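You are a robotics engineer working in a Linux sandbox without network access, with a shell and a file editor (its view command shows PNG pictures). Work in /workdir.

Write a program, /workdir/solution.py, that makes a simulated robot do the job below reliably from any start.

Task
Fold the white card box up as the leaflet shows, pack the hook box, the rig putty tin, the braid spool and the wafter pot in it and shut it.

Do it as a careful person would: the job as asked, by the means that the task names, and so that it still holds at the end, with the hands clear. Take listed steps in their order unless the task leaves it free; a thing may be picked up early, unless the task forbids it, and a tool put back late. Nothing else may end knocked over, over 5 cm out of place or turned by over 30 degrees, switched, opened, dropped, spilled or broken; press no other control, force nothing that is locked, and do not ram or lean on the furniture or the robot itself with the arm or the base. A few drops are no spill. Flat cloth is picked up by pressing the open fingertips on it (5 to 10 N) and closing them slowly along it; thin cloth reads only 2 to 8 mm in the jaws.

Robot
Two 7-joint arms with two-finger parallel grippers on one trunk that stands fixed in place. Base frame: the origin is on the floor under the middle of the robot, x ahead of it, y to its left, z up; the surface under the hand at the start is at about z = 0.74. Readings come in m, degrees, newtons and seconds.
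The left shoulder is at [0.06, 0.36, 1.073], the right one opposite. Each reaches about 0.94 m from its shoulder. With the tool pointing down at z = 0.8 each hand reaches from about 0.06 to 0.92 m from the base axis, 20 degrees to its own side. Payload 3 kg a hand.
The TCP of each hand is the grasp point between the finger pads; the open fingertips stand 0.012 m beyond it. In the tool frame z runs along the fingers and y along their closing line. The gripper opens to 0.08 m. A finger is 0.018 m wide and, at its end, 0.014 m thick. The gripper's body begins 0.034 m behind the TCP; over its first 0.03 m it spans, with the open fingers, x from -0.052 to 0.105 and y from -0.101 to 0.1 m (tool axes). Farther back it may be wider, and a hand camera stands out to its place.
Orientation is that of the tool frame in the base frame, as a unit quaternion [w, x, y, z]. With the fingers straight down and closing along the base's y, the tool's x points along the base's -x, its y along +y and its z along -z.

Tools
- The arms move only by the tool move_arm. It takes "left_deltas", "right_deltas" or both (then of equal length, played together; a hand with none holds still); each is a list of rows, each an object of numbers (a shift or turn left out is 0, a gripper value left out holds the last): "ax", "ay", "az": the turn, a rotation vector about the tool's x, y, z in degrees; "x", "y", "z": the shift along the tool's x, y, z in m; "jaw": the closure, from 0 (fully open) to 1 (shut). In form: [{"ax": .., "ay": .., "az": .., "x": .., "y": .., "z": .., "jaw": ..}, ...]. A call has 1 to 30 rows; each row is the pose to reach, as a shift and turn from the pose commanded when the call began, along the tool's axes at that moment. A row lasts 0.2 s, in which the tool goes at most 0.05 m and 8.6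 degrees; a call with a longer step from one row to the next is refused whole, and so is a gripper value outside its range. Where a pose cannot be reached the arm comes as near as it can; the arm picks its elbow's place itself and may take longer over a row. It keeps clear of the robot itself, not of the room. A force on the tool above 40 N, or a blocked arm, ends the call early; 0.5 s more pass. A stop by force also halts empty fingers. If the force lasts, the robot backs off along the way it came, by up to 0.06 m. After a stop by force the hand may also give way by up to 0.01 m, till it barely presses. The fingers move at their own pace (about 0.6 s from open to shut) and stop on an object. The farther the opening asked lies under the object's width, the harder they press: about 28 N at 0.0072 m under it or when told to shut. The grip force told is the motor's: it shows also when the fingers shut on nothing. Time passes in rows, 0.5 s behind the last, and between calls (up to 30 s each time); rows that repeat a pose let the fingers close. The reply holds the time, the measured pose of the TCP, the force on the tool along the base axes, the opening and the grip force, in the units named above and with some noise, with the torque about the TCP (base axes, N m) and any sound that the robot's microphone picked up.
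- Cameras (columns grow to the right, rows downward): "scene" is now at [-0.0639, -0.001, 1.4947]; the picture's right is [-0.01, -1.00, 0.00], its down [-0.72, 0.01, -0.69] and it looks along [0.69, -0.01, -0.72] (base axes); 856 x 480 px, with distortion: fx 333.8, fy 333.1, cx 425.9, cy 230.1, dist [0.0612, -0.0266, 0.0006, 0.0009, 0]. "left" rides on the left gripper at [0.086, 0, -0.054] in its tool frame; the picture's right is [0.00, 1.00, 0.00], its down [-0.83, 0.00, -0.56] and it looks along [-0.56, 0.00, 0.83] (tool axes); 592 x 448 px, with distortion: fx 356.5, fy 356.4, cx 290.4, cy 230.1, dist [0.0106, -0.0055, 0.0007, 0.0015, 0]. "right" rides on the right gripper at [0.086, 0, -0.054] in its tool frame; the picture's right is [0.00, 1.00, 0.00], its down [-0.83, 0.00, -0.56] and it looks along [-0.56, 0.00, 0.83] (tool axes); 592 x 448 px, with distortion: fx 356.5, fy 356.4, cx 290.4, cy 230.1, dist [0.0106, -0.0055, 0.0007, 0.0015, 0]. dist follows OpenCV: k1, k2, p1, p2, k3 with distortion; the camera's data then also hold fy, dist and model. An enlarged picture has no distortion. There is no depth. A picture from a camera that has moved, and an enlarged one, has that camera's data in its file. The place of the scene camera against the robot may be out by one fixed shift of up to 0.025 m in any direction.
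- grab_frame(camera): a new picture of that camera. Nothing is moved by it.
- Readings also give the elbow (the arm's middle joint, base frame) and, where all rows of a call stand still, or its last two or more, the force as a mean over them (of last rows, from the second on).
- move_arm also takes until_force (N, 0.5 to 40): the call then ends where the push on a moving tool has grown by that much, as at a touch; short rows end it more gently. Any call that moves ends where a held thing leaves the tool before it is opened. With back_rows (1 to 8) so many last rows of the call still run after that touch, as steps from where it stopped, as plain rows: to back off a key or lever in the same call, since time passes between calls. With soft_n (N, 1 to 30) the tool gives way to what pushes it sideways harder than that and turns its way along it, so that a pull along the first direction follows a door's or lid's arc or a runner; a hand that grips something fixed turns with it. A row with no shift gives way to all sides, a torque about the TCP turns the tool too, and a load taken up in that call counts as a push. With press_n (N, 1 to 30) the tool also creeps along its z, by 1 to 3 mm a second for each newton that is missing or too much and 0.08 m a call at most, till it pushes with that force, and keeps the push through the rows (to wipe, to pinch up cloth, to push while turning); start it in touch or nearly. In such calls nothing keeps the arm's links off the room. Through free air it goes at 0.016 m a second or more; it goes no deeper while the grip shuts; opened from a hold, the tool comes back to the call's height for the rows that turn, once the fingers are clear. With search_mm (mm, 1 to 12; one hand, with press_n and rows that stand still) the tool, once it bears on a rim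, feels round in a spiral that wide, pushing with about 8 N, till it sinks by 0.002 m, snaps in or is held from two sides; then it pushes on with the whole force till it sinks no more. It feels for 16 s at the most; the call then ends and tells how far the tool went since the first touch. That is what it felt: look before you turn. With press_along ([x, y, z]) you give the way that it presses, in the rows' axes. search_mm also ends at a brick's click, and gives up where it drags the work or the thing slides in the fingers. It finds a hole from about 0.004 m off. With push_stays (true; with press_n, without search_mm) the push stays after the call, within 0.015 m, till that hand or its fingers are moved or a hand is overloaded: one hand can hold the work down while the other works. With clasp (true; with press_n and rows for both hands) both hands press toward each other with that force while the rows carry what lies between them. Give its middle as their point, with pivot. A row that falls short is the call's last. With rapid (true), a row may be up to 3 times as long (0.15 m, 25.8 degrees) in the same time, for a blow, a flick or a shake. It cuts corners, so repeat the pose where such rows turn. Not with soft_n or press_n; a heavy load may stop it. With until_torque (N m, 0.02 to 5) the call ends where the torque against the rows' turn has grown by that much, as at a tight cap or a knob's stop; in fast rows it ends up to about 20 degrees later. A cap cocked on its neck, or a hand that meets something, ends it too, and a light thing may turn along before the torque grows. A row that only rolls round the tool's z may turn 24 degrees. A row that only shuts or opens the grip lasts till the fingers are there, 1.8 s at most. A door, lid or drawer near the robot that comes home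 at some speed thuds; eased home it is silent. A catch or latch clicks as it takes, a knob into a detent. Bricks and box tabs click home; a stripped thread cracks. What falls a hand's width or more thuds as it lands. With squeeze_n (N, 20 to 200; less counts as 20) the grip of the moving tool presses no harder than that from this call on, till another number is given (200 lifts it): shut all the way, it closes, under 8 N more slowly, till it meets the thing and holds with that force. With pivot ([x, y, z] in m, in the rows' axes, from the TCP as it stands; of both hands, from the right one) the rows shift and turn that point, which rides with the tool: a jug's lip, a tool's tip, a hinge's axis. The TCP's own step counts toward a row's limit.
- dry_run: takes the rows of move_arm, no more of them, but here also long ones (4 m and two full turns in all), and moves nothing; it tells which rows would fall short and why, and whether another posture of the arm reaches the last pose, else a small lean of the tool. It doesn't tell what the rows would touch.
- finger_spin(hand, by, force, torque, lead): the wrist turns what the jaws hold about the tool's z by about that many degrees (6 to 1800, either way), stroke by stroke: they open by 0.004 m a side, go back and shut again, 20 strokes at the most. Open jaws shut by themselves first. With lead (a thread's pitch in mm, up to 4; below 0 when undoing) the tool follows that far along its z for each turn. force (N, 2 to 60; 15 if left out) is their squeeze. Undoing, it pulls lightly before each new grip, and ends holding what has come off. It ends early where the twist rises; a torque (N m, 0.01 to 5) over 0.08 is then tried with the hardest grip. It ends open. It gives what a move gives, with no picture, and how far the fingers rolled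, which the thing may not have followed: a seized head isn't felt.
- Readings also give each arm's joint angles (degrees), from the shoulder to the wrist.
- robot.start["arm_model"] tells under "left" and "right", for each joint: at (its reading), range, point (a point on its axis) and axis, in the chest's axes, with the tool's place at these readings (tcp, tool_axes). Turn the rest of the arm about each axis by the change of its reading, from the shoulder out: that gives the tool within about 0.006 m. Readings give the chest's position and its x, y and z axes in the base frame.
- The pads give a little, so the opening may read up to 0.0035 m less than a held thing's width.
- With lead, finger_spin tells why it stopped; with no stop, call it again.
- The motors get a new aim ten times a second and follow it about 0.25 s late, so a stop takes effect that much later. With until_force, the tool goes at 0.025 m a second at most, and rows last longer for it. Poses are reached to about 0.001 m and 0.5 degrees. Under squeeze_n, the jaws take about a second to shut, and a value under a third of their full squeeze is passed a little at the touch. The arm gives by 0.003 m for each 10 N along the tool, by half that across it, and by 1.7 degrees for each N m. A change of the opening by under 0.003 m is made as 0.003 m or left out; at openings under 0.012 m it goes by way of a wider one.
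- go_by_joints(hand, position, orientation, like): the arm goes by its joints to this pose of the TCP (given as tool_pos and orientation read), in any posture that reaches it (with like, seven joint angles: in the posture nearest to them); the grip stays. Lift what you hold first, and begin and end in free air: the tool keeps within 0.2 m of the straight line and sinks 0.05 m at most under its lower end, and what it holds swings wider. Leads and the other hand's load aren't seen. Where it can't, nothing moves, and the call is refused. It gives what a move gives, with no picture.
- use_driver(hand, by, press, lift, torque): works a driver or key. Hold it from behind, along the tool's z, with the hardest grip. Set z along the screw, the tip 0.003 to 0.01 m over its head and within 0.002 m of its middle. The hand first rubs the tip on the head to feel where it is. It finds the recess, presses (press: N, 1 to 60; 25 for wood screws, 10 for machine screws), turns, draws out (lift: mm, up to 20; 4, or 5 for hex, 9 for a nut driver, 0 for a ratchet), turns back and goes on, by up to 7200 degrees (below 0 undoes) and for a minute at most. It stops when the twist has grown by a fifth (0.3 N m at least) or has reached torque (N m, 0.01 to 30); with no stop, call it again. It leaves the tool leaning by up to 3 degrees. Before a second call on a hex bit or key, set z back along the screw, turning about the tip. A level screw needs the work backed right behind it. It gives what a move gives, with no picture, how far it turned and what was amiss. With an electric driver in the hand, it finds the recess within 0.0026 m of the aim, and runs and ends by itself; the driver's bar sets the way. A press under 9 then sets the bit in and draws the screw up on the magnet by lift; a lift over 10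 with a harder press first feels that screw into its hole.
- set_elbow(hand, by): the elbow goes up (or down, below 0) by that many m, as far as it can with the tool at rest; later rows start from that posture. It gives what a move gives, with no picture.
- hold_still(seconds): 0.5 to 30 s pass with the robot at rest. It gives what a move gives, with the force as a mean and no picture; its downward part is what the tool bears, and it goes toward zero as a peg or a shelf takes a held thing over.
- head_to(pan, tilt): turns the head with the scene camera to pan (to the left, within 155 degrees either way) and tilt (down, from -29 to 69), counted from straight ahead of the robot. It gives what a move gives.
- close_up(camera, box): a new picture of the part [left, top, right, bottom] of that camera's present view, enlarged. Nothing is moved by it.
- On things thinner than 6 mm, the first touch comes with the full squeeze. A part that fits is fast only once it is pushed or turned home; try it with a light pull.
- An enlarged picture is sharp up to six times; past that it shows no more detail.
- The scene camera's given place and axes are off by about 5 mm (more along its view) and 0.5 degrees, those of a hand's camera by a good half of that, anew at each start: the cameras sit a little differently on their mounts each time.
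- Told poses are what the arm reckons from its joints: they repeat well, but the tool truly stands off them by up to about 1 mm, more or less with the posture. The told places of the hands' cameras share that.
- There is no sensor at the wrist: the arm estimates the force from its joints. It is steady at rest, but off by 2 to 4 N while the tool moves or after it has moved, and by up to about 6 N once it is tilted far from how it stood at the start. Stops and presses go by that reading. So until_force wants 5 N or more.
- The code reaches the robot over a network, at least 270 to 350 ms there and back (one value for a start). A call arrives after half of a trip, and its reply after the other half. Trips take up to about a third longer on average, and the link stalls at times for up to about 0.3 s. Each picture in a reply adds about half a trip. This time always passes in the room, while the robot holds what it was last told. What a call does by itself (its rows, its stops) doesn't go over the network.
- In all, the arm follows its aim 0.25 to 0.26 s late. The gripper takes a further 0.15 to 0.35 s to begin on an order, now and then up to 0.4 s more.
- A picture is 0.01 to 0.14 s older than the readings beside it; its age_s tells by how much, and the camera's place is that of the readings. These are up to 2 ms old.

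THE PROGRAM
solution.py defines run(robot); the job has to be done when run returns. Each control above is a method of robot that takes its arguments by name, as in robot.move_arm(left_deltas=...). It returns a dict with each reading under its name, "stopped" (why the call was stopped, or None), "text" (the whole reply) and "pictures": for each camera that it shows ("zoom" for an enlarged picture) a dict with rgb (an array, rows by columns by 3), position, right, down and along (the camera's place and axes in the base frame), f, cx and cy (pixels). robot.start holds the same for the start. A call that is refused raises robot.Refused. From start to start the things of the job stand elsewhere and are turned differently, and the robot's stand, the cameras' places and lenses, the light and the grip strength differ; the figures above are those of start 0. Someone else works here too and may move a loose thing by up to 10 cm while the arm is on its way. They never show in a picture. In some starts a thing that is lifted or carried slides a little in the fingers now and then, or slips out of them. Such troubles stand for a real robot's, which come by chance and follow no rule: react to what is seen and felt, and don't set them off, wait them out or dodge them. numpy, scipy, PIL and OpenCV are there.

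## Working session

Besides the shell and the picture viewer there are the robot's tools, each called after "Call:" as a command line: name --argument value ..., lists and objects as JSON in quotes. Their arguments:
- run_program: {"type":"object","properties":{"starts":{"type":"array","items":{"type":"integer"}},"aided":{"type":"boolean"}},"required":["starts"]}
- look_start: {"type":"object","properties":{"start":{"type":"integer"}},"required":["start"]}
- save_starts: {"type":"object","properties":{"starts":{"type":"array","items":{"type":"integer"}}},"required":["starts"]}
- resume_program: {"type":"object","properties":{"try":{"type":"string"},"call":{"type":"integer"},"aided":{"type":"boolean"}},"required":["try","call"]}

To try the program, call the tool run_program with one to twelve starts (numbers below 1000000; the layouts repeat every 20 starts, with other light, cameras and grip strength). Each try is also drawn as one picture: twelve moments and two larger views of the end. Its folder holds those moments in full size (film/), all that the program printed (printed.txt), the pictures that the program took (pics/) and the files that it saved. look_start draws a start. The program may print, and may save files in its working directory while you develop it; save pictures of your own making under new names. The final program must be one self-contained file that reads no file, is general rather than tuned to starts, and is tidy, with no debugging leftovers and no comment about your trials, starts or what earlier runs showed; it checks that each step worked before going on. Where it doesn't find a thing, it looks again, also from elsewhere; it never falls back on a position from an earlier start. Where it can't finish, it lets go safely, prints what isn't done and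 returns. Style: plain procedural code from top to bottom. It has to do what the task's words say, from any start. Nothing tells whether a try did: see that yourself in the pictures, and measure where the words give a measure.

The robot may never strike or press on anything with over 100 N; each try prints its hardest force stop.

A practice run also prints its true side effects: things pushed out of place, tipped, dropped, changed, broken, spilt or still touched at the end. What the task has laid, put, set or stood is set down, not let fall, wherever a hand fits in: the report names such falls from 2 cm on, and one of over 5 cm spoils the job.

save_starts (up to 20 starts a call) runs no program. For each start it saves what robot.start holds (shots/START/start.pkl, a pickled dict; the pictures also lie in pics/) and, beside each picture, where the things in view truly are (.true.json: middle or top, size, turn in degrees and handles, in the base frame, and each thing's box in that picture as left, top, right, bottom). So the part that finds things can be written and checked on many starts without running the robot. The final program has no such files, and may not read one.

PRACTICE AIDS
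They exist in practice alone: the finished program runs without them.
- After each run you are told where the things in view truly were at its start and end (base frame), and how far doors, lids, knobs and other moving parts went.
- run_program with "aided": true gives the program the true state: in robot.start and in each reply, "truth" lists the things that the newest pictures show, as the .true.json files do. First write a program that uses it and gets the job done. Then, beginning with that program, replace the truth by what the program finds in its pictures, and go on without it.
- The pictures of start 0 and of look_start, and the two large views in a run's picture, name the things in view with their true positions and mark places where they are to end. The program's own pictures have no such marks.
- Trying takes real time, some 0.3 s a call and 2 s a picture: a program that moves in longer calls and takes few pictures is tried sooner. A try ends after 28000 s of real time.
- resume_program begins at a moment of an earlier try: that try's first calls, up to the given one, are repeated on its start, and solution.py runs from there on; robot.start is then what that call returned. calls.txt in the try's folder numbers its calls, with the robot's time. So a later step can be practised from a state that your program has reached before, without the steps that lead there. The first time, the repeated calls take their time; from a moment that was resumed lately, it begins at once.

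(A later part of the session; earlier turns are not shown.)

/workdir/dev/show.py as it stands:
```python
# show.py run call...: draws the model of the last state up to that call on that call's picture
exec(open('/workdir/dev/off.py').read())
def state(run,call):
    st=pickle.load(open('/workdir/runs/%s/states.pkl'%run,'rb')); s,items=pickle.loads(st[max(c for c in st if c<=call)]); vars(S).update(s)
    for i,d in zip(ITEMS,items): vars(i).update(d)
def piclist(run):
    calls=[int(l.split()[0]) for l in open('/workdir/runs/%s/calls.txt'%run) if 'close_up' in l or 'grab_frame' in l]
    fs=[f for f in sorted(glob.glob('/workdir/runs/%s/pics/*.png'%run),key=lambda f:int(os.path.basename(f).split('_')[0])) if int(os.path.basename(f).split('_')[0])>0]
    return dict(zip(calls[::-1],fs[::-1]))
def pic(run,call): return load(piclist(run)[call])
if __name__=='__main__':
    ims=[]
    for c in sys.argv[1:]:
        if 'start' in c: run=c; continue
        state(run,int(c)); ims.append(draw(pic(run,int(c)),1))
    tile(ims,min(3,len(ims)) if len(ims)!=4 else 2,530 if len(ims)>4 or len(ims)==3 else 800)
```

```bash
cd /workdir; grep "===\|TROUBLE\|item stays\|item hunt\|TEXT" runs/092_start114/log.txt | cut -c1-170 | sed 's/array//g' | uniq | head -70
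```

```text
[356] item stays_put left wafter pot (([573.1, 321.2,   0. ]), 0) err (([-1.9,  2.2]), 'dz 0', '')
[358] item stays_put left wafter pot (([573.1, 321.2,   0. ]), 0) err (([-1.9,  2.2]), 'dz 0', '')
[368] === dropped wafter pot (0, -38) (([  9., -36.,  34.]), 90.0, [0.052, 0.052, 0.026]) believed [ -6. -37.   3.]
[371] item stays_put left wafter pot None err ([0.533, 0.034, 0.774], 'dz 18', '')
[371] item stays_put left wafter pot (([533.1,  34.4,  21. ]), 0) err (([0.1, 0.4]), 'dz 0', '')
[374] item stays_put left wafter pot (([532.1,  35.4,  21. ]), 0) err (([-0.9,  1.4]), 'dz 0', '')
[376] item stays_put left wafter pot (([532.1,  35.4,  21. ]), 0) err (([-0.9,  1.4]), 'dz 0', '')
[389] === result 0 True [([37., 40., 12.]), ([ 36., -39.,  12.]), ([-35., -38.,  12.]), ([-36.,  40.,  16.])]
[392] item stays_put left wafter pot (([578.1, -40.5,   3. ]), 0) err (([-0.9,  1.5]), 'dz 0', '')
[394] item stays_put left wafter pot (([578.1, -40.5,   3. ]), 0) err (([-0.9,  1.5]), 'dz 0', '')
[404] === dropped wafter pot (-30, -74) (([-30., -67.,  45.]), 9.0, [0.052, 0.052, 0.026]) believed [-36.  39.   3.]
[407] item stays_put left wafter pot None err ([0.572, 0.066, 0.785], 'dz 29', '')
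[414] item hunt scene wafter pot None err ([0.572, 0.066, 0.785], 'dz 29', '')
[416] item hunt left wafter pot None err ([0.572, 0.066, 0.785], 'dz 29', '')
[418] item hunt left wafter pot None err ([0.572, 0.066, 0.785], 'dz 29', '')
[420] item hunt left wafter pot None err ([0.572, 0.066, 0.785], 'dz 29', '')
[422] item hunt left wafter pot None err ([0.572, 0.066, 0.785], 'dz 29', '')
[426] item hunt right wafter pot None err ([0.572, 0.066, 0.785], 'dz 29', '')
[428] item hunt right wafter pot None err ([0.572, 0.066, 0.785], 'dz 29', '')
[430] item hunt right wafter pot None err ([0.572, 0.066, 0.785], 'dz 29', '')
[432] item hunt right wafter pot (([576.1,  72.4,   3. ]), 0) err (([4.1, 6.4]), 'dz 29', '')
[432] item hunt right wafter pot (([572.1,  56.4,  21. ]), 0) err (([ 0.1, -9.6]), 'dz 11', '')
[437] item stays_put left wafter pot None err ([0.572, 0.066, 0.785], 'dz 11', '')
[437] item stays_put left wafter pot None err ([0.572, 0.066, 0.785], 'dz 29', '')
[444] item hunt scene wafter pot (([551.1,  36.4,  21. ]), 0) err (([-20.9, -29.6]), 'dz 11', '')
[444] item hunt scene wafter pot None err ([0.572, 0.066, 0.785], 'dz 29', '')
[447] item stays_put left wafter pot None err ([0.572, 0.066, 0.785], 'dz 11', '')
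[447] item stays_put left wafter pot None err ([0.572, 0.066, 0.785], 'dz 29', '')
[454] item hunt scene wafter pot None err ([0.572, 0.066, 0.785], 'dz 11', '')
[454] item hunt scene wafter pot None err ([0.572, 0.066, 0.785], 'dz 29', '')
[456] item hunt left wafter pot None err ([0.572, 0.066, 0.785], 'dz 11', '')
[456] item hunt left wafter pot None err ([0.572, 0.066, 0.785], 'dz 29', '')
[458] item hunt left wafter pot None err ([0.572, 0.066, 0.785], 'dz 11', '')
[458] item hunt left wafter pot None err ([0.572, 0.066, 0.785], 'dz 29', '')
[460] item hunt left wafter pot None err ([0.572, 0.066, 0.785], 'dz 11', '')
[460] item hunt left wafter pot None err ([0.572, 0.066, 0.785], 'dz 29', '')
[462] item hunt left wafter pot None err ([0.572, 0.066, 0.785], 'dz 11', '')
[462] item hunt left wafter pot None err ([0.572, 0.066, 0.785], 'dz 29', '')
[466] item hunt right wafter pot None err ([0.572, 0.066, 0.785], 'dz 11', '')
[466] item hunt right wafter pot None err ([0.572, 0.066, 0.785], 'dz 29', '')
[468] item hunt right wafter pot None err ([0.572, 0.066, 0.785], 'dz 11', '')
[468] item hunt right wafter pot None err ([0.572, 0.066, 0.785], 'dz 29', '')
[470] item hunt right wafter pot None err ([0.572, 0.066, 0.785], 'dz 11', '')
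[470] item hunt right wafter pot None err ([0.572, 0.066, 0.785], 'dz 29', '')
[472] item hunt right wafter pot (([572.1,  56.4,  21. ]), 0) err (([ 0.1, -9.6]), 'dz 11', '')
[477] item stays_put left wafter pot None err ([0.572, 0.066, 0.785], 'dz 11', '')
[477] item stays_put left wafter pot None err ([0.572, 0.066, 0.785], 'dz 29', '')
[484] item hunt scene wafter pot (([551.1,  36.4,  21. ]), 0) err (([-20.9, -29.6]), 'dz 11', '')
[484] item hunt scene wafter pot None err ([0.572, 0.066, 0.785], 'dz 29', '')
[487] item stays_put left wafter pot None err ([0.572, 0.066, 0.785], 'dz 11', '')
[487] item stays_put left wafter pot None err ([0.572, 0.066, 0.785], 'dz 29', '')
[494] item hunt scene wafter pot (([551.1,  36.4,  21. ]), 0) err (([-20.9, -29.6]), 'dz 11', '')
[494] item hunt scene wafter pot None err ([0.572, 0.066, 0.785], 'dz 29', '')
[497] item stays_put left wafter pot None err ([0.572, 0.066, 0.785], 'dz 11', '')
[497] item stays_put left wafter pot None err ([0.572, 0.066, 0.785], 'dz 29', '')
[504] item hunt scene wafter pot (([551.1,  36.4,  21. ]), 0) err (([-20.9, -29.6]), 'dz 11', '')
[504] item hunt scene wafter pot None err ([0.572, 0.066, 0.785], 'dz 29', '')
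[504] TROUBLE the wafter pot does not stay put
[511] item stays_put left wafter pot None err ([0.572, 0.066, 0.785], 'dz 29', '')
[518] item hunt scene wafter pot None err ([0.572, 0.066, 0.785], 'dz 29', '')
[520] item hunt left wafter pot None err ([0.572, 0.066, 0.785], 'dz 29', '')
[522] item hunt left wafter pot None err ([0.572, 0.066, 0.785], 'dz 29', '')
[524] item hunt left wafter pot None err ([0.572, 0.066, 0.785], 'dz 29', '')
[526] item hunt left wafter pot None err ([0.572, 0.066, 0.785], 'dz 29', '')
[530] item hunt right wafter pot None err ([0.572, 0.066, 0.785], 'dz 29', '')
[532] item hunt right wafter pot None err ([0.572, 0.066, 0.785], 'dz 29', '')
[534] item hunt right wafter pot None err ([0.572, 0.066, 0.785], 'dz 29', '')
[536] item hunt right wafter pot (([576.1,  73.4,   3. ]), 0) err (([4.1, 7.4]), 'dz 29', '')
[536] item hunt right wafter pot (([572.1,  57.4,  21. ]), 0) err (([ 0.1, -8.6]), 'dz 11', '')
[541] item stays_put left wafter pot None err ([0.572, 0.066, 0.785], 'dz 11', '')
```

```bash
cd /workdir; sed -n 404,432p runs/092_start114/calls.txt | grep -v "move_arm\|joints" | cut -d' ' -f1,4 | tr '\n' ';'; python3 dev/show.py 092_start114 404 407 422 432 2>&1 | tail -3; du -sh runs | tail -1
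```

```text
404 close_up;407 grab_frame;411 close_up;416 grab_frame;418 grab_frame;420 grab_frame;422 grab_frame;426 grab_frame;428 grab_frame;430 grab_frame;432 grab_frame;1.9G	runs
```

View /tmp/m.png

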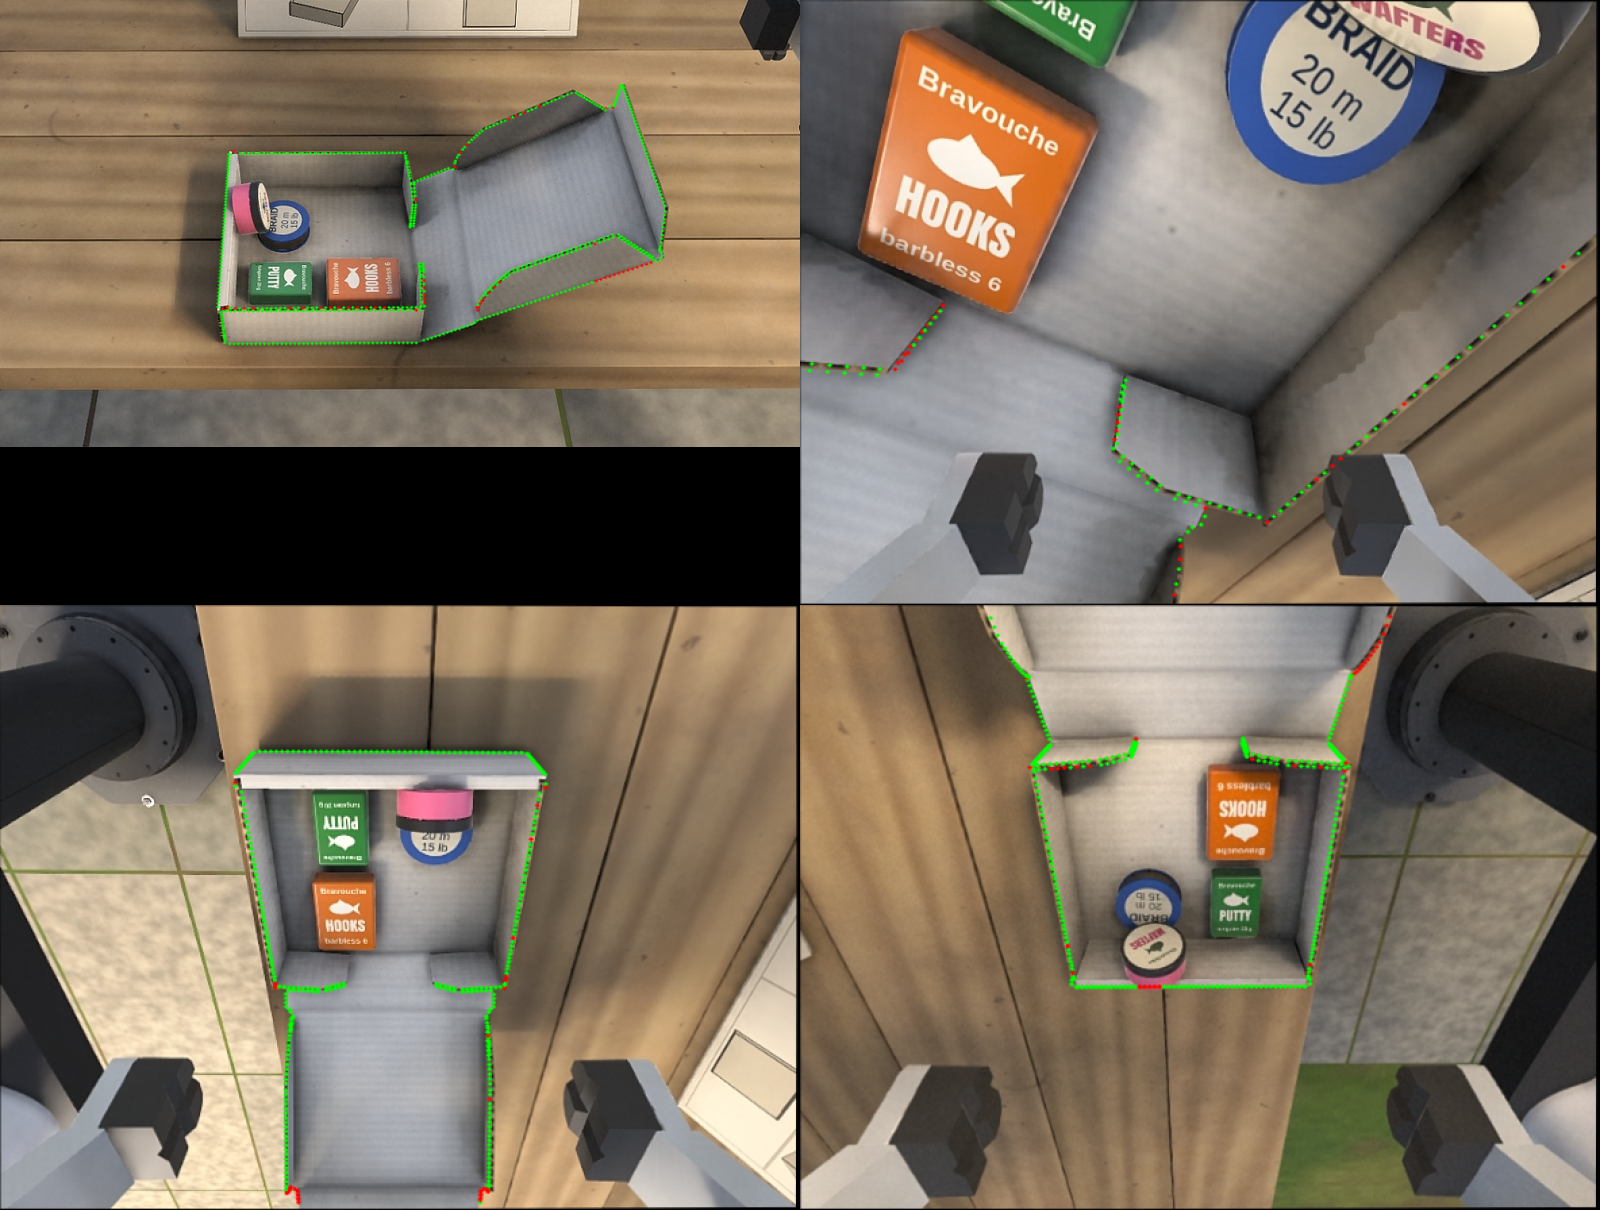

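```bash
cd /workdir/src; ls -la; cat all.sh; wc -l *.py; cat a_head.py b_move.py
```

```text
total 104
drwxr-xr-x 2 agent agent  4096 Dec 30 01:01 .
drwxr-xr-x 8 agent agent  4096 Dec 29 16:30 ..
-rw-r--r-- 1 agent agent  3499 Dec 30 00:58 a_head.py
-rwxr-xr-x 1 agent agent   137 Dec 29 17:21 all.sh
-rw-r--r-- 1 agent agent  5386 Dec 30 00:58 b_move.py
-rw-r--r-- 1 agent agent  4053 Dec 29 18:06 c_model.py
-rw-r--r-- 1 agent agent  7908 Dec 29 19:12 d_see.py
-rw-r--r-- 1 agent agent 20945 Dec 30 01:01 e_items.py
-rw-r--r-- 1 agent agent   377 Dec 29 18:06 ed.py
-rw-r--r-- 1 agent agent 15444 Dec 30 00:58 f_fold.py
-rw-r--r-- 1 agent agent  3211 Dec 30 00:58 g_run.py
-rwxr-xr-x 1 agent agent   127 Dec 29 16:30 mk.sh
-rw-r--r-- 1 agent agent   759 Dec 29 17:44 res.py
-rw-r--r-- 1 agent agent  1788 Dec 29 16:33 x_collect.py
-rw-r--r-- 1 agent agent  5166 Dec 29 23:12 x_debug.py
#!/bin/bash
cd /workdir/src; ./mk.sh a_head.py b_move.py c_model.py d_see.py e_items.py f_fold.py g_run.py "$@"; python3 ../dev/names.py
   95 a_head.py
  133 b_move.py
   78 c_model.py
  163 d_see.py
  447 e_items.py
    6 ed.py
  359 f_fold.py
   81 g_run.py
   11 res.py
   29 x_collect.py
   93 x_debug.py
 1495 total
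"""Folds the card mailer box, packs the four tackle items into it and shuts it.

Lengths are in mm and angles in degrees.  Table coordinates are the robot's base
axes with z = 0 on the table top.  Box coordinates have their origin under the
middle of the box's base, u toward the robot, v toward the lid and z up.
"""
from contextlib import suppress
from itertools import product
from types import SimpleNamespace

import cv2
import numpy as np
from scipy.optimize import least_squares
from scipy.spatial.transform import Rotation

TABLE = np.array([0, 0, 740.0])
U, V, Z = np.eye(3)
SIDE = {'left': 1, 'right': -1}
HOME_JOINTS = [-92.2, 41.8, 88.7, 144.1, -57.5, 52.2, -50.1]
FINGER_END = 12      # how far the fingertips stand beyond the TCP
FINGER_HALF = 8.6    # half the width of a fingertip
FINGER_THICK = 13.3

# An item's colour is given as seen from the table's: a range of directions in the
# plane of (log red/green, log blue/green), and how far off it lies at least.
ITEMS = [
    SimpleNamespace(name='hook box', width=50, length=70, height=18, label=0, hues=(-85, 25), vivid=0.18,
                    least_area=700, slot=(37, 39)),
    SimpleNamespace(name='rig putty tin', width=40, length=60, height=18, label=0, hues=(153, 227), vivid=0.33,
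                    least_area=500, slot=(36, -39)),
    SimpleNamespace(name='braid spool', width=54, length=54, height=18, label=19, hues=(83, 150), vivid=0.5,
                    least_area=300, slot=(-35, -38)),
    SimpleNamespace(name='wafter pot', width=52, length=52, height=26, label=23, hues=(12, 77), vivid=0.3,
                    least_area=80, slot=(-36, 38)),
]

S = SimpleNamespace()  # the robot, its last reply and what is known of the scene


class Trouble(Exception):
    """A move or a check did not go as planned."""


# ---------------------------------------------------------------- geometry

def cos_sin(angle):
    return np.cos(np.radians(angle)), np.sin(np.radians(angle))


def unit(vector):
    return np.asarray(vector, float) / np.linalg.norm(vector)


def turned(axis, angle):
    return Rotation.from_rotvec(unit(axis) * angle, degrees=True).as_matrix()


def steps(first, last, size):
    return np.linspace(first, last, int(np.ceil(abs(last - first) / size)) + 1)


def beyond(polygon, point):
    """How far a point lies outside a polygon, seen from above."""
    return -cv2.pointPolygonTest(np.float32([corner[:2] for corner in polygon]), tuple(point[:2]), True)


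def box_axes(heading):
    """The axes u, v, z as columns, for a box whose lid points along the heading."""
    c, s = cos_sin(heading)
    return np.array([[-s * S.lid_side, c, 0], [c * S.lid_side, s, 0], [0, 0, 1]])


def on_table(point):
    return np.append(S.place[:2], 0) + box_axes(S.place[2]) @ point


def in_box(point):
    return box_axes(S.place[2]).T @ (point - np.append(S.place[:2], 0))


def pointing(camera, lean=0, toward=None):
    """Tool axes with the fingers down and the hand camera on the given side.

    The wrist leans toward the camera's side, or toward another given one."""
    x = unit(camera)
    upright = np.stack([x, np.cross(x, Z), -Z], axis=1)
    return turned(np.cross(Z, x if toward is None else toward), lean) @ upright


def at(point, axes, gap=None, touch=(0, 0, FINGER_END)):
    """The pose that puts the tool's point `touch` at a point, all in box coordinates."""
    tool = box_axes(S.place[2]) @ axes
    return on_table(point) - tool @ touch, tool @ np.diag([1, -S.lid_side, 1]), gap


# ---------------------------------------------------------------- moving the arms
# A pose is (position, tool axes, gap between the jaws or None to keep it).

def measured(hand):
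    w, x, y, z = S.reply[hand + '_orientation']
    position = np.array(S.reply[hand + '_tool_pos']) * 1000 - TABLE
    return position, Rotation.from_quat([x, y, z, w]).as_matrix(), None


def opening(hand):
    return S.reply[hand + '_opening'] * 1000


def force(hand):
    return np.array(S.reply[hand + '_wrist_force'])


def off_aim(hand):
    return np.linalg.norm(measured(hand)[0] - S.aim[hand][0])


def wait(seconds):
    S.reply = S.robot.hold_still(seconds=seconds)


def subdivide(start, way, step, turn=8):
    path = []
    for end in way:
        shift = end[0] - start[0]
        spin = Rotation.from_matrix(start[1].T @ end[1]).as_rotvec()
        count = max(1, int(np.ceil(max(np.linalg.norm(shift) / step,
                                       np.degrees(np.linalg.norm(spin)) / turn) - 1e-6)))
        for part in np.arange(1, count + 1) / count:
            axes = start[1] @ Rotation.from_rotvec(spin * part).as_matrix()
            path.append((start[0] + shift * part, axes, end[2]))
        start = end
    return path


def as_rows(hand, path):
    origin, axes, _ = S.aim[hand]
    rows = []
    for position, tool, gap in path:
        shift = axes.T @ (position - origin) / 1000
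        spin = Rotation.from_matrix(axes.T @ tool).as_rotvec(degrees=True)
        row = dict(zip(('x', 'y', 'z', 'ax', 'ay', 'az'), map(float, (*shift, *spin))))
        if gap is not None:
            row['jaw'] = float(np.clip(1 - gap / 80, 0, 1))
        rows.append(row)
    return rows


def move(ways, step=30, **options):
    """Takes each given hand through its list of poses, by at most `step` a row."""
    paths = {hand: subdivide(S.aim[hand], way, step) for hand, way in ways.items()}
    length = max(map(len, paths.values()))
    for first in range(0, length, 30):
        parts = {hand: (path + path[-1:] * (length - len(path)))[first:first + 30]
                 for hand, path in paths.items()}
        S.reply = S.robot.move_arm(
            **{hand + '_deltas': as_rows(hand, part) for hand, part in parts.items()}, **options)
        S.clicks += S.reply['text'].count('click')
        S.aim.update({hand: part[-1] for hand, part in parts.items()})
        if S.reply['stopped']:
            S.aim = {hand: measured(hand) for hand in SIDE}
            raise Trouble(S.reply['stopped'])
        for hand in parts:
            if off_aim(hand) > (3 if hand + ' hand out of reach' in S.reply['text'] else 20):
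                S.aim[hand] = measured(hand)
                raise Trouble(f'the {hand} hand fell short of its aim')


def go(hand, way, step=30, **options):
    move({hand: way}, step, **options)


def shifted(hand, shift, gap=None):
    return S.aim[hand][0] + shift, S.aim[hand][1], gap


def set_gap(hand, gap):
    go(hand, [shifted(hand, 0, gap)] * 5)


def wrist_turn(hand, axes):
    """The camera's bearing, counted so that it never passes the wrist's stop."""
    bearing = np.degrees(np.arctan2(axes[1, 0], axes[0, 0]))
    return SIDE[hand] * ((SIDE[hand] * bearing + 115) % 360 - 115)


def travel(goals, height=110):
    """Takes hands up, across with the fingertips at the height, and down to their goals."""
    up, across = {}, {}
    for hand, (position, axes, gap) in goals.items():
        start, start_axes, _ = S.aim[hand]
        first, last = (np.append(p[:2], max(p[2], height + FINGER_END)) for p in (start, position))
        a, b = wrist_turn(hand, start_axes), wrist_turn(hand, axes)
        halfway = ((first + last) / 2, pointing((*cos_sin((a + b) / 2), 0)), gap)
        up[hand] = [(first, start_axes, None)] * 2
        across[hand] = [halfway] * bool(abs(a - b) > 100) + [(last, axes, gap)]
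    move({hand: up[hand] + across[hand] for hand in goals}, 40)
    if any(goal[0][2] < S.aim[hand][0][2] for hand, goal in goals.items()):
        move({hand: [goal] for hand, goal in goals.items()}, 10)


def go_by_joints(hand, position, axes):
    x, y, z, w = Rotation.from_matrix(axes).as_quat().tolist()
    S.reply = S.robot.go_by_joints(hand=hand, position=((position + TABLE) / 1000).tolist(),
                                   orientation=[w, x, y, z], like=HOME_JOINTS)
    S.aim[hand] = position, axes, None
    if S.reply['stopped']:
        S.aim = {hand: measured(hand) for hand in SIDE}
        raise Trouble(S.reply['stopped'])


def park(*hands):
    """Takes hands out of the scene camera's view of the box, into the home posture."""
    homes = {hand: (np.array([500, 360 * SIDE[hand], S.overhead + FINGER_END]), pointing(V * SIDE[hand]), 80)
             for hand in hands or SIDE}
    try:
        travel(homes, S.overhead)
    except Trouble:
        # an arm that cannot go straight home is taken there by its joints, high above everything
        for hand, (position, axes, _) in homes.items():
            with suppress(Trouble):
                go(hand, [shifted(hand, (340 - S.aim[hand][0][2]) * Z)])
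            go_by_joints(hand, np.append(position[:2], 340), axes)
        travel(homes, S.overhead)
    for hand, (position, axes, _) in homes.items():
        if np.abs(np.subtract(S.reply[hand + '_joint angles'], HOME_JOINTS)).max() > 6 or off_aim(hand) > 2:
            go_by_joints(hand, position, axes)
```

```bash
cd /workdir/src; cat e_items.py
```

```text
# ---------------------------------------------------------------- seeing the bench and the items

def learn_wood(view):
    """Notes the table's colour in this camera, from around the flat blank."""
    around = grid(steps(-40, 190, 6), steps(-300, 460, 6)) * [-1, 1, 1]
    pixels = project(view, around @ box_axes(S.place[2]).T + on_table((0, 0, 0)))
    bare = in_view(view, pixels) & (shows_white(view, pixels) == 0)
    S.wood[view.camera] = np.median(sample(view.hue, pixels)[bare], axis=0)


def map_bench(view):
    """Finds the table's near and side edges, and the ground that the leaflet covers."""
    xs, ys = steps(280, 1150, 3), steps(-840, 840, 3)
    pixels = project(view, grid(xs, ys))
    hue = cv2.GaussianBlur(sample(view.hue, pixels), (0, 0), 1) - S.wood['scene']
    card = cv2.dilate(shows_white(view, pixels), np.ones((7, 7))) > 0
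    wood = (np.linalg.norm(hue, axis=2) < 0.12) & in_view(view, pixels)
    share = wood[:, abs(ys) < 450].sum(axis=1) / (~card[:, abs(ys) < 450]).sum(axis=1)
    rim = xs[np.argmax(cv2.blur(share, (1, 7)).ravel() > 0.6)]
    S.edge = rim + 36 * (rim - view.position[0]) / view.position[2]  # the top's near face is wood, too
    across = cv2.blur((wood | card)[(xs > S.edge) & (xs < S.edge + 450)].mean(axis=0), (1, 15)).ravel()
    S.ends = ys[across > 0.6][[0, -1]]

    light = sample(view.light, pixels)
    pale = (hue[..., 1] - hue[..., 0] > 0.15) & (light > np.median(light[wood]) - 0.2) & ~card
    pale &= (xs[:, None] > S.edge + 250) & (ys > S.ends[0] + 30) & (ys < S.ends[1] - 30)
    pale = cv2.morphologyEx(pale.astype(np.uint8), cv2.MORPH_OPEN, np.ones((4, 4)))
    pale = cv2.morphologyEx(pale, cv2.MORPH_CLOSE, np.ones((5, 5)))
    outlines = cv2.findContours(pale, cv2.RETR_EXTERNAL, cv2.CHAIN_APPROX_SIMPLE)[0]
    if not outlines:
        raise Trouble('the leaflet is not in view')
    columns, rows = cv2.convexHull(max(outlines, key=cv2.contourArea))[:, 0].T
    S.leaflet = np.c_[xs[rows], ys[columns]]


def item_colour(view, item, cells):
    """1 where these cells of the table show the item's colour."""
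    pixels = project(view, cells)
    hue = sample(view.hue, pixels) - S.wood[view.camera]
    direction = (np.degrees(np.arctan2(hue[..., 1], hue[..., 0])) + 110) % 360 - 110
    on_top = (cells[..., 0] > S.edge - 20) & (cells[..., 1] > S.ends[0] + 10) & (cells[..., 1] < S.ends[1] - 10)
    return ((np.linalg.norm(hue, axis=2) > item.vivid) & (direction > item.hues[0]) & (direction < item.hues[1])
            & on_top).astype(np.float32)


def footprint(item, yaw, inset=0):
    if item.label:
        return np.array([cos_sin(angle) for angle in range(0, 360, 15)]) * (item.width / 2 - inset)
    corners = np.array([(1, 1), (1, -1), (-1, -1), (-1, 1)]) * (item.length / 2 - inset, item.width / 2 - inset)
    return corners @ turned(Z, yaw)[:2, :2].T


def silhouette(item, yaw, foot):
    """What an item's colour covers in a top view, if its foot shows so far aside."""
    corners = footprint(item, yaw, 1.5)
    points = np.r_[corners + 0.03 * foot, corners + (0.45 if item.label else 0.9) * foot][:, ::-1] + 70
    return cv2.fillConvexPoly(np.zeros((141, 141), np.uint8), cv2.convexHull((points * 16).astype(np.int32)), 1, 8, 4)


def match_shapes(image, foot, shapes, blur):
    """For each shape that suits a top view round this point: how well, the place and the yaw."""
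    near = grid(steps(-50, 50, 1), steps(-50, 50, 1)).reshape(-1, 3)
    matches = []
    for yaw, shape in shapes.items():
        pattern = shape.astype(np.float32)
        pattern = cv2.GaussianBlur(pattern, (0, 0), 1) - cv2.GaussianBlur(pattern, (0, 0), blur)
        score = cv2.matchTemplate(image, pattern * 2 / abs(pattern).sum(), cv2.TM_CCORR)
        if score.max() > 0.5:
            matches.append((score.max(), foot + near[score.argmax()], yaw))
    return matches


def match_label(view, item, foot):
    """A round item shows best by the rim of its white label."""
    pixels = project(view, grid(steps(-120, 120, 1), steps(-120, 120, 1), item.height) + foot)
    image = sample(view.light, pixels)
    image = np.clip((image - cv2.GaussianBlur(image, (0, 0), 2.5)) / 0.15, -0.6, 0.6) * in_view(view, pixels, 8)
    return match_shapes(image, foot, {0: cv2.circle(np.zeros((141, 141), np.uint8), (70, 70), item.label, 1, -1)}, 2)


def match_colour(view, item, foot):
    cells = grid(steps(-120, 120, 1), steps(-120, 120, 1), item.height) + foot
    image = cv2.morphologyEx(item_colour(view, item, cells), cv2.MORPH_CLOSE, np.ones((5, 5)))
    sight = viewpoint(view)[0] - foot
    yaws = [0] if item.label else range(0, 180, 2)
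    return match_shapes(image, foot, {yaw: silhouette(item, yaw, sight[:2] * item.height / sight[2]) for yaw in yaws}, 4)


def locate(view, item, floors):
    """The place and yaw of an item whose foot is at one of these heights, or None."""
    cells = grid(steps(S.edge - 20, 1000, 2), steps(*S.ends, 2), floors[0] + item.height)
    amount = cv2.boxFilter(item_colour(view, item, cells) * in_view(view, project(view, cells)), -1, (31, 31),
                           normalize=False, borderType=cv2.BORDER_CONSTANT) * 4
    if amount.max() < item.least_area:
        return None
    x, y, _ = cells.reshape(-1, 3)[cv2.GaussianBlur(amount, (0, 0), 3).argmax()]
    for method in [match_label] * bool(item.label) + [match_colour]:
        matches = [match for floor in floors for match in method(view, item, np.array([x, y, floor]))]
        if matches:
            return max(matches, key=lambda match: match[0] - 0.005 * match[1][2])[1:]
    return None


def in_tray(point):
    return (abs(in_box(point)[:2]) < 92).all()


def find_item(view, item):
    """Updates an item's place from the picture, and says whether it was seen."""
    found = locate(view, item, [item.place[2]])
    if S.locked and in_tray(found[0] if found else item.place):
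        # one that has fallen into the box may lie on the others
        found = locate(view, item, [3] if view.camera == 'scene' else [3, 9, 15, 21, 29]) or found
    if found:
        item.place, item.yaw = found
        item.place[2] = max(item.place[2], 3) * in_tray(item.place)
    return bool(found)


# ---------------------------------------------------------------- keeping track of the scene

def whole_table():
    """A picture of the whole table, with the hands drawn out of the way."""
    move({hand: [(np.array([380, 550 * SIDE[hand], 210]), pointing(V * SIDE[hand]), 80)] for hand in SIDE}, 40)
    view = enlarge(np.array([620, 0, 0]), 1700)
    park()
    return view


def survey():
    """Finds the blank, uses it to learn how the cameras sit, and maps the bench."""
    for tilt in (46, 52, 40):
        S.reply = S.robot.head_to(pan=0, tilt=tilt)
        S.scene, S.mount['scene'] = grab('scene'), np.zeros(6)
        wide = whole_table()
        S.place, S.lid_side = np.array([600.0, 0, -90]), -1
        search(wide, [turn + flip for turn in range(-48, 49, 3) for flip in (0, 180)])
        S.lid_side = int(np.sign(S.place[2]))
        close = enlarge(on_table((0, 70, 0)), 780)
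        fit([close], cameras=['scene'], radii=(12, 8, 4, 2))
        if support(close, PANELS, 1.4).mean() > 0.6:
            break
    else:
        raise Trouble('the flat box is not in view')
    S.back, S.front = ('left', 'right')[::S.lid_side]
    seen_at, views = S.place.copy(), []
    for camera, u, v in ((V, 0, 30), (U, 30, 0)):
        travel({S.front: at((u, -130 - v, 190), pointing(camera * [1, -1, 1]), 80),
                S.back: at((u, 240 + v, 190), pointing(camera), 80)}, 190)
        views += [grab(S.front), grab(S.back)]
    park()
    search(views[0], [0])
    fit(views, radii=(14,))
    fit(views, cameras=list(SIDE), radii=(14, 10, 6, 4))
    S.mount['scene'][:3] += close.axes @ np.append(S.place[:2] - seen_at[:2], 0)
    fit(views + [close], cameras=list(S.mount), radii=(8, 4, 2, 2))
    if min(support(view, PANELS, 2.8).mean() for view in views + [close]) < 0.6:
        raise Trouble('the cameras disagree on where the flat box lies')
    for view in views + [wide]:
        learn_wood(view)
    map_bench(wide)
    for item in ITEMS:
        if not find_item(wide, item):
            hunt(item)


def hunt(item):
    """Looks for an item all over the table, in the end with the hands' cameras."""
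    if find_item(whole_table(), item):
        return
    for hand in SIDE:
        mirror = np.array([1, SIDE[hand], 1])
        for x, y, camera in ((600, 330, -U), (700, 420, V), (S.edge + 120, 420, V), (S.edge + 120, 100, V)):
            travel({hand: (np.array([x, y, 300]) * mirror, pointing(camera * mirror), 80)}, 280)
            seen = find_item(grab(hand), item)
            if seen:
                break
        park(hand)
        if seen:
            return
    raise Trouble(f'the {item.name} is nowhere to be seen')


def read_box(guesses):
    """Fits the box to a new picture; returns how well that went, the picture, the place and the folds."""
    view = enlarge(on_table((0, 80, 50)), 780)
    fit([view], radii=(10, 6, 3))
    for ranges in guesses:
        if not S.locked.keys() & ranges:
            scan(view, ranges, 2 * len(ranges))
    loose = [hinge for hinge in PANELS if S.fold[hinge] and hinge not in S.locked
             and len(expected_edges(view, with_offspring(hinge))[0]) > 15]
    for hinge in loose:
        scan(view, {hinge: (S.fold[hinge] - 8, S.fold[hinge] + 8)}, 1)
    fit([view], loose, radii=(4, 3, 2))
    return support(view, PANELS, 1.4).mean(), view, S.place, dict(S.fold)


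def look(*guesses):
    """Updates the box's place and folds, and the loose items near it.

    Each guess gives ranges of angles for hinges that may have moved far."""
    believed = dict(S.fold)
    halfway = {hinge: np.mean(span) for ranges in guesses for hinge, span in ranges.items()}
    readings = [read_box(guesses)]
    for folds in (believed, {**believed, **halfway, **S.locked}):
        quality = max(reading[0] for reading in readings)
        if quality < 0.85:
            S.fold = dict(folds)
            search(whole_table() if quality < 0.6 else enlarge(np.array([620, 0, 0]), 1400), range(-40, 41, 4))
            readings.append(read_box(guesses))
    quality, view, S.place, S.fold = max(readings, key=lambda reading: reading[0])
    if quality < 0.6:
        raise Trouble('the box cannot be made out')
    for item in ITEMS:
        if not item.packed:
            find_item(view, item)
    return view


def confirm(view, least=0.5):
    """Makes sure, with a picture from a hand, that the box is still where it was last seen."""
    if support(view, PANELS, 7).mean() < least:
        raise Trouble('the box is not where it was')


# ---------------------------------------------------------------- handling the items

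def tip_at(point, axes, gap=None):
    return point - axes[:, 2] * FINGER_END, axes, gap


def radius_of(item):
    return item.width / 2 if item.label else np.hypot(item.width, item.length) / 2


def to_shoulder(hand, point):
    return (np.array([60, 360 * SIDE[hand], 0]) - point) * [1, 1, 0]


def box_area(first, last):
    return [on_table((u, v, 0)) for u, v in ((100, first), (100, last), (-100, last), (-100, first))]


def hand_room(point, axes, high):
    """How far a hand with its fingertips at this point stays from the leaflet and the standing box.

    A hand that is high clears the walls, though not the lid."""
    obstacles = [S.leaflet] + [box_area(150 if high else -95, 330)] * (S.fold['side', -1] > 30)
    body = np.array([(x, y, -60) for x, y in ((108, 20), (108, -20), (33, 102), (33, -102), (-33, 102),
                                              (-33, -102), (-55, 0))]) @ axes.T + point
    return min(beyond(obstacle, corner) for obstacle in obstacles for corner in body)


def finger_room(item, axes, gap):
    """How far the open fingers stay from the other items and from the box."""
    corners = [item.place + axes @ (x, y * (gap / 2 + out), 0)
               for x in (-FINGER_HALF, FINGER_HALF) for y in (-1, 1) for out in (0, FINGER_THICK)]
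    obstacles = [other.place[:2] + footprint(other, other.yaw) for other in ITEMS
                 if other is not item and other.place[2] + other.height > item.place[2] + 5]
    if item.place[2]:
        walls = min(min((93, 83) - abs(in_box(corner)[:2])) for corner in corners)
    else:
        walls = min(beyond(box_area(-95, 330), corner) for corner in corners)
    return min([walls] + [beyond(obstacle, corner) for obstacle in obstacles for corner in corners])


def rate_grip(item, hand, turn, narrow, high):
    """A way to take an item, with its cost: the hand, its axes, gap and height, and the width that it holds."""
    camera, back = np.array([*cos_sin(item.yaw + turn), 0]), to_shoulder(hand, item.place)
    width = item.width if item.label or turn % 180 == 0 else item.length
    gap = width + 10 if narrow else 80
    too_far = max(np.linalg.norm(back) - 775, 0)
    lean = np.degrees(np.arcsin(np.clip(too_far / (230 * camera @ unit(back) + 1e-6), -1, 1)))
    axes = pointing(camera, np.clip(lean, -35, 15))
    fingers, wrist = finger_room(item, axes, gap), wrist_turn(hand, axes) * SIDE[hand]
    room = min(hand_room(item.place, axes, high), fingers + 10)
    cost = (10 * max(20 - room, 0) + 0.3 * abs(wrist - 100) + 5 * max(-40 - wrist, 0) + 2 * abs(lean)
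            + 40 * narrow + 80 * high + 150 * (width > item.width) + 300 * (not -35 <= lean <= 15))
    return SimpleNamespace(hand=hand, axes=axes, gap=gap, width=width, high=high, cost=cost, fits=fingers > 2,
                           height=max(7, 11 * high - item.place[2]), packable=width == item.width and abs(lean) < 3)


def alike(grip, other):
    return other is not None and grip.hand == other.hand and grip.axes[:, 0] @ other.axes[:, 0] > 0.85


def plan_grip(item, earlier):
    """The best way to take an item; one like the earlier plan is preferred."""
    ways = product([hand for hand in SIDE if item.place[1] * SIDE[hand] > -90],
                   range(0, 360, 15 if item.label else 90), (False, True), {item.place[2] > 0, True})
    return min((rate_grip(item, *way) for way in ways), key=lambda grip: grip.cost - 30 * alike(grip, earlier))


def stays_put(item, hand, tolerance):
    """Looks at an item from a hand above it, and says whether it is still where it was thought to be."""
    before = item.place
    if not find_item(grab(hand), item):
        park(hand)
        hunt(item)
        return False
    return np.linalg.norm(item.place - before) < tolerance


def pick_up(item):
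    """Takes an item, with looks at it on the way down, and returns the grip."""
    grip = plan_grip(item, None)
    for _ in range(6):
        rough, hand = grip, grip.hand
        travel({hand: tip_at(item.place + 85 * Z, grip.axes, grip.gap)}, S.overhead)
        steady = stays_put(item, hand, 12)
        grip, aim = plan_grip(item, rough), item.place
        if steady and alike(grip, rough):
            if aim[2] and not grip.fits:
                raise Trouble(f'there is no room for the fingers beside the {item.name}')
            go(hand, [tip_at(aim + (item.height + 8) * Z, grip.axes, grip.gap)], 15, until_force=14)
            if stays_put(item, hand, 7):
                break
            grip = plan_grip(item, grip)
        if grip.hand != hand:
            park(hand)
    else:
        raise Trouble(f'the {item.name} does not stay put')
    go(hand, [tip_at(aim + grip.height * Z, grip.axes)], 5, until_force=14)
    set_gap(hand, 0)
    check_hold(grip)
    return grip


def check_hold(grip):
    if not grip.width - 6 < opening(grip.hand) < grip.width + 4:
        raise Trouble('the item is not properly in the jaws')


def set_down(item, grip, point):
    """Lowers the held item onto a point below it, lets go and says whether it then stands there."""
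    hand, axes = grip.hand, S.aim[grip.hand][1]
    check_hold(grip)
    go(hand, [tip_at(point + 22 * Z, axes)], 5, until_force=14)
    go(hand, [tip_at(point + grip.height * Z, axes)] * 2, 3)
    set_gap(hand, min(opening(hand) + 7, 80))
    go(hand, [shifted(hand, 70 * Z)], 10)
    item.place = point
    return find_item(grab(hand), item) and np.linalg.norm(item.place - point) < 20


def work_place(y=0, inset=97):
    """The box's place square to the robot, so far in from the table's edge and toward the front hand."""
    return np.array([S.edge + inset, -y * S.lid_side, 90 * S.lid_side])


def first_place():
    """Where folding begins: on a distant table, so far aside that the front hand reaches beyond the box."""
    return work_place(np.interp(S.edge, (480, 520), (0, 80)))


def in_the_way(point, radius):
    """Whether a thing here would meet the box on its way to the work place, or the hands that fold it."""
    front_end = -110 if S.fold['inner'] > 45 else -220
    areas = [(work_place(), 185, -265, 405), (first_place(), 185, -265, 0)]
    areas += [(place, 162, front_end, 375) for place in np.linspace(S.place, first_place(), 12)]
    for place, half, low, high in areas:
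        u, v, _ = box_axes(place[2]).T @ (point - np.append(place[:2], 0))
        if abs(u) < half + radius and low - radius < v < high + radius:
            return True
    return False


def free_spot(item, grip):
    """The nearest place on the table where a held item is out of the way and easy to take again."""
    spots = grid(steps(S.edge + 65, 820, 15), steps(S.ends[0] + 55, S.ends[1] - 55, 15)).reshape(-1, 3)
    room = min(10, hand_room(item.place, grip.axes, grip.high) - 1)
    for spot in sorted(spots, key=lambda spot: np.linalg.norm(spot - item.place)):
        if (spot[1] * SIDE[grip.hand] > 100 and 350 < np.linalg.norm(to_shoulder(grip.hand, spot)) < 740
                and all(np.linalg.norm(spot - other.place) > 105 for other in ITEMS if other is not item)
                and beyond(S.leaflet, spot) > 125 and not in_the_way(spot, radius_of(item) + 18)
                and all(hand_room(point, grip.axes, grip.high) > room for point in np.linspace(item.place, spot, 8))):
            return spot
    raise Trouble(f'there is no free place for the {item.name}')


def put_aside(item, grip):
    spot, height = free_spot(item, grip), grip.height + (65 if grip.high else 35)
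    travel({grip.hand: tip_at(spot + height * Z, grip.axes)}, height)
    set_down(item, grip, spot)


def clear_way():
    """Puts aside every item that lies where the box is going to be folded."""
    for _ in range(8):
        blocking = [item for item in ITEMS if not item.packed and in_the_way(item.place, radius_of(item))]
        if not blocking:
            return
        item = max(blocking, key=lambda item: abs(item.place[1]))
        try:
            put_aside(item, pick_up(item))
        except Trouble as trouble:
            back_off(trouble)
        park()
        look()
    raise Trouble('the bench could not be cleared')


def put_in(item):
    """Takes an item to its place in the box; one that lies awkwardly is only put down handier."""
    grip = pick_up(item)
    if not grip.packable:
        put_aside(item, grip)
        return
    hand, v = grip.hand, in_box(item.place)[1]
    level, above = pointing(V * SIDE[hand] * S.lid_side), (*item.slot, 65 + grip.height)
    if v > 120:
        # round the far side of the raised lid, so that nothing is carried above it
        way = [(-160, max(v, 400) if v > 330 else v, 135)] + [(-160, 280, 135)] * bool(v > 280) + [(-160, 130, 85)]
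        travel({hand: at(way[0], level)}, 135)
        go(hand, [at(point, level) for point in way[1:] + [above]])
    else:
        travel({hand: at(above, level)}, above[2])
    view = grab(hand)
    confirm(view, 0.3)
    found = locate(view, item, [65])
    slid = in_box(found[0])[1] - item.slot[1] if found else 0
    slid = np.clip(slid - np.clip(slid, -2, 2), -15, 15)
    item.packed = set_down(item, grip, on_table((item.slot[0], item.slot[1] - slid, 3)))


def leave_in(item):
    """Accepts an item where it lies in the box, and gives its place to the one that it displaces."""
    displaced = min((other for other in ITEMS if not other.packed),
                    key=lambda other: np.linalg.norm(in_box(item.place)[:2] - other.slot))
    item.slot, displaced.slot, item.packed = displaced.slot, item.slot, True


def back_off(trouble):
    """After trouble: sets down what is held, lets go and draws the hands back along their fingers."""
    print('Backing off:', trouble)
    for hand in SIDE:
        if S.reply[hand + '_gripper_force'] > 10 and opening(hand) > 30:
            with suppress(Trouble):
                go(hand, [shifted(hand, (5 + FINGER_END - S.aim[hand][0][2]) * Z)], 5, until_force=7)
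        if S.aim[hand][0][2] < 140 or opening(hand) < 14:
            with suppress(Trouble):
                set_gap(hand, min(max(opening(hand) + 10, 24), 80))
            with suppress(Trouble):
                go(hand, [shifted(hand, -40 * S.aim[hand][1][:, 2])], 10)
```

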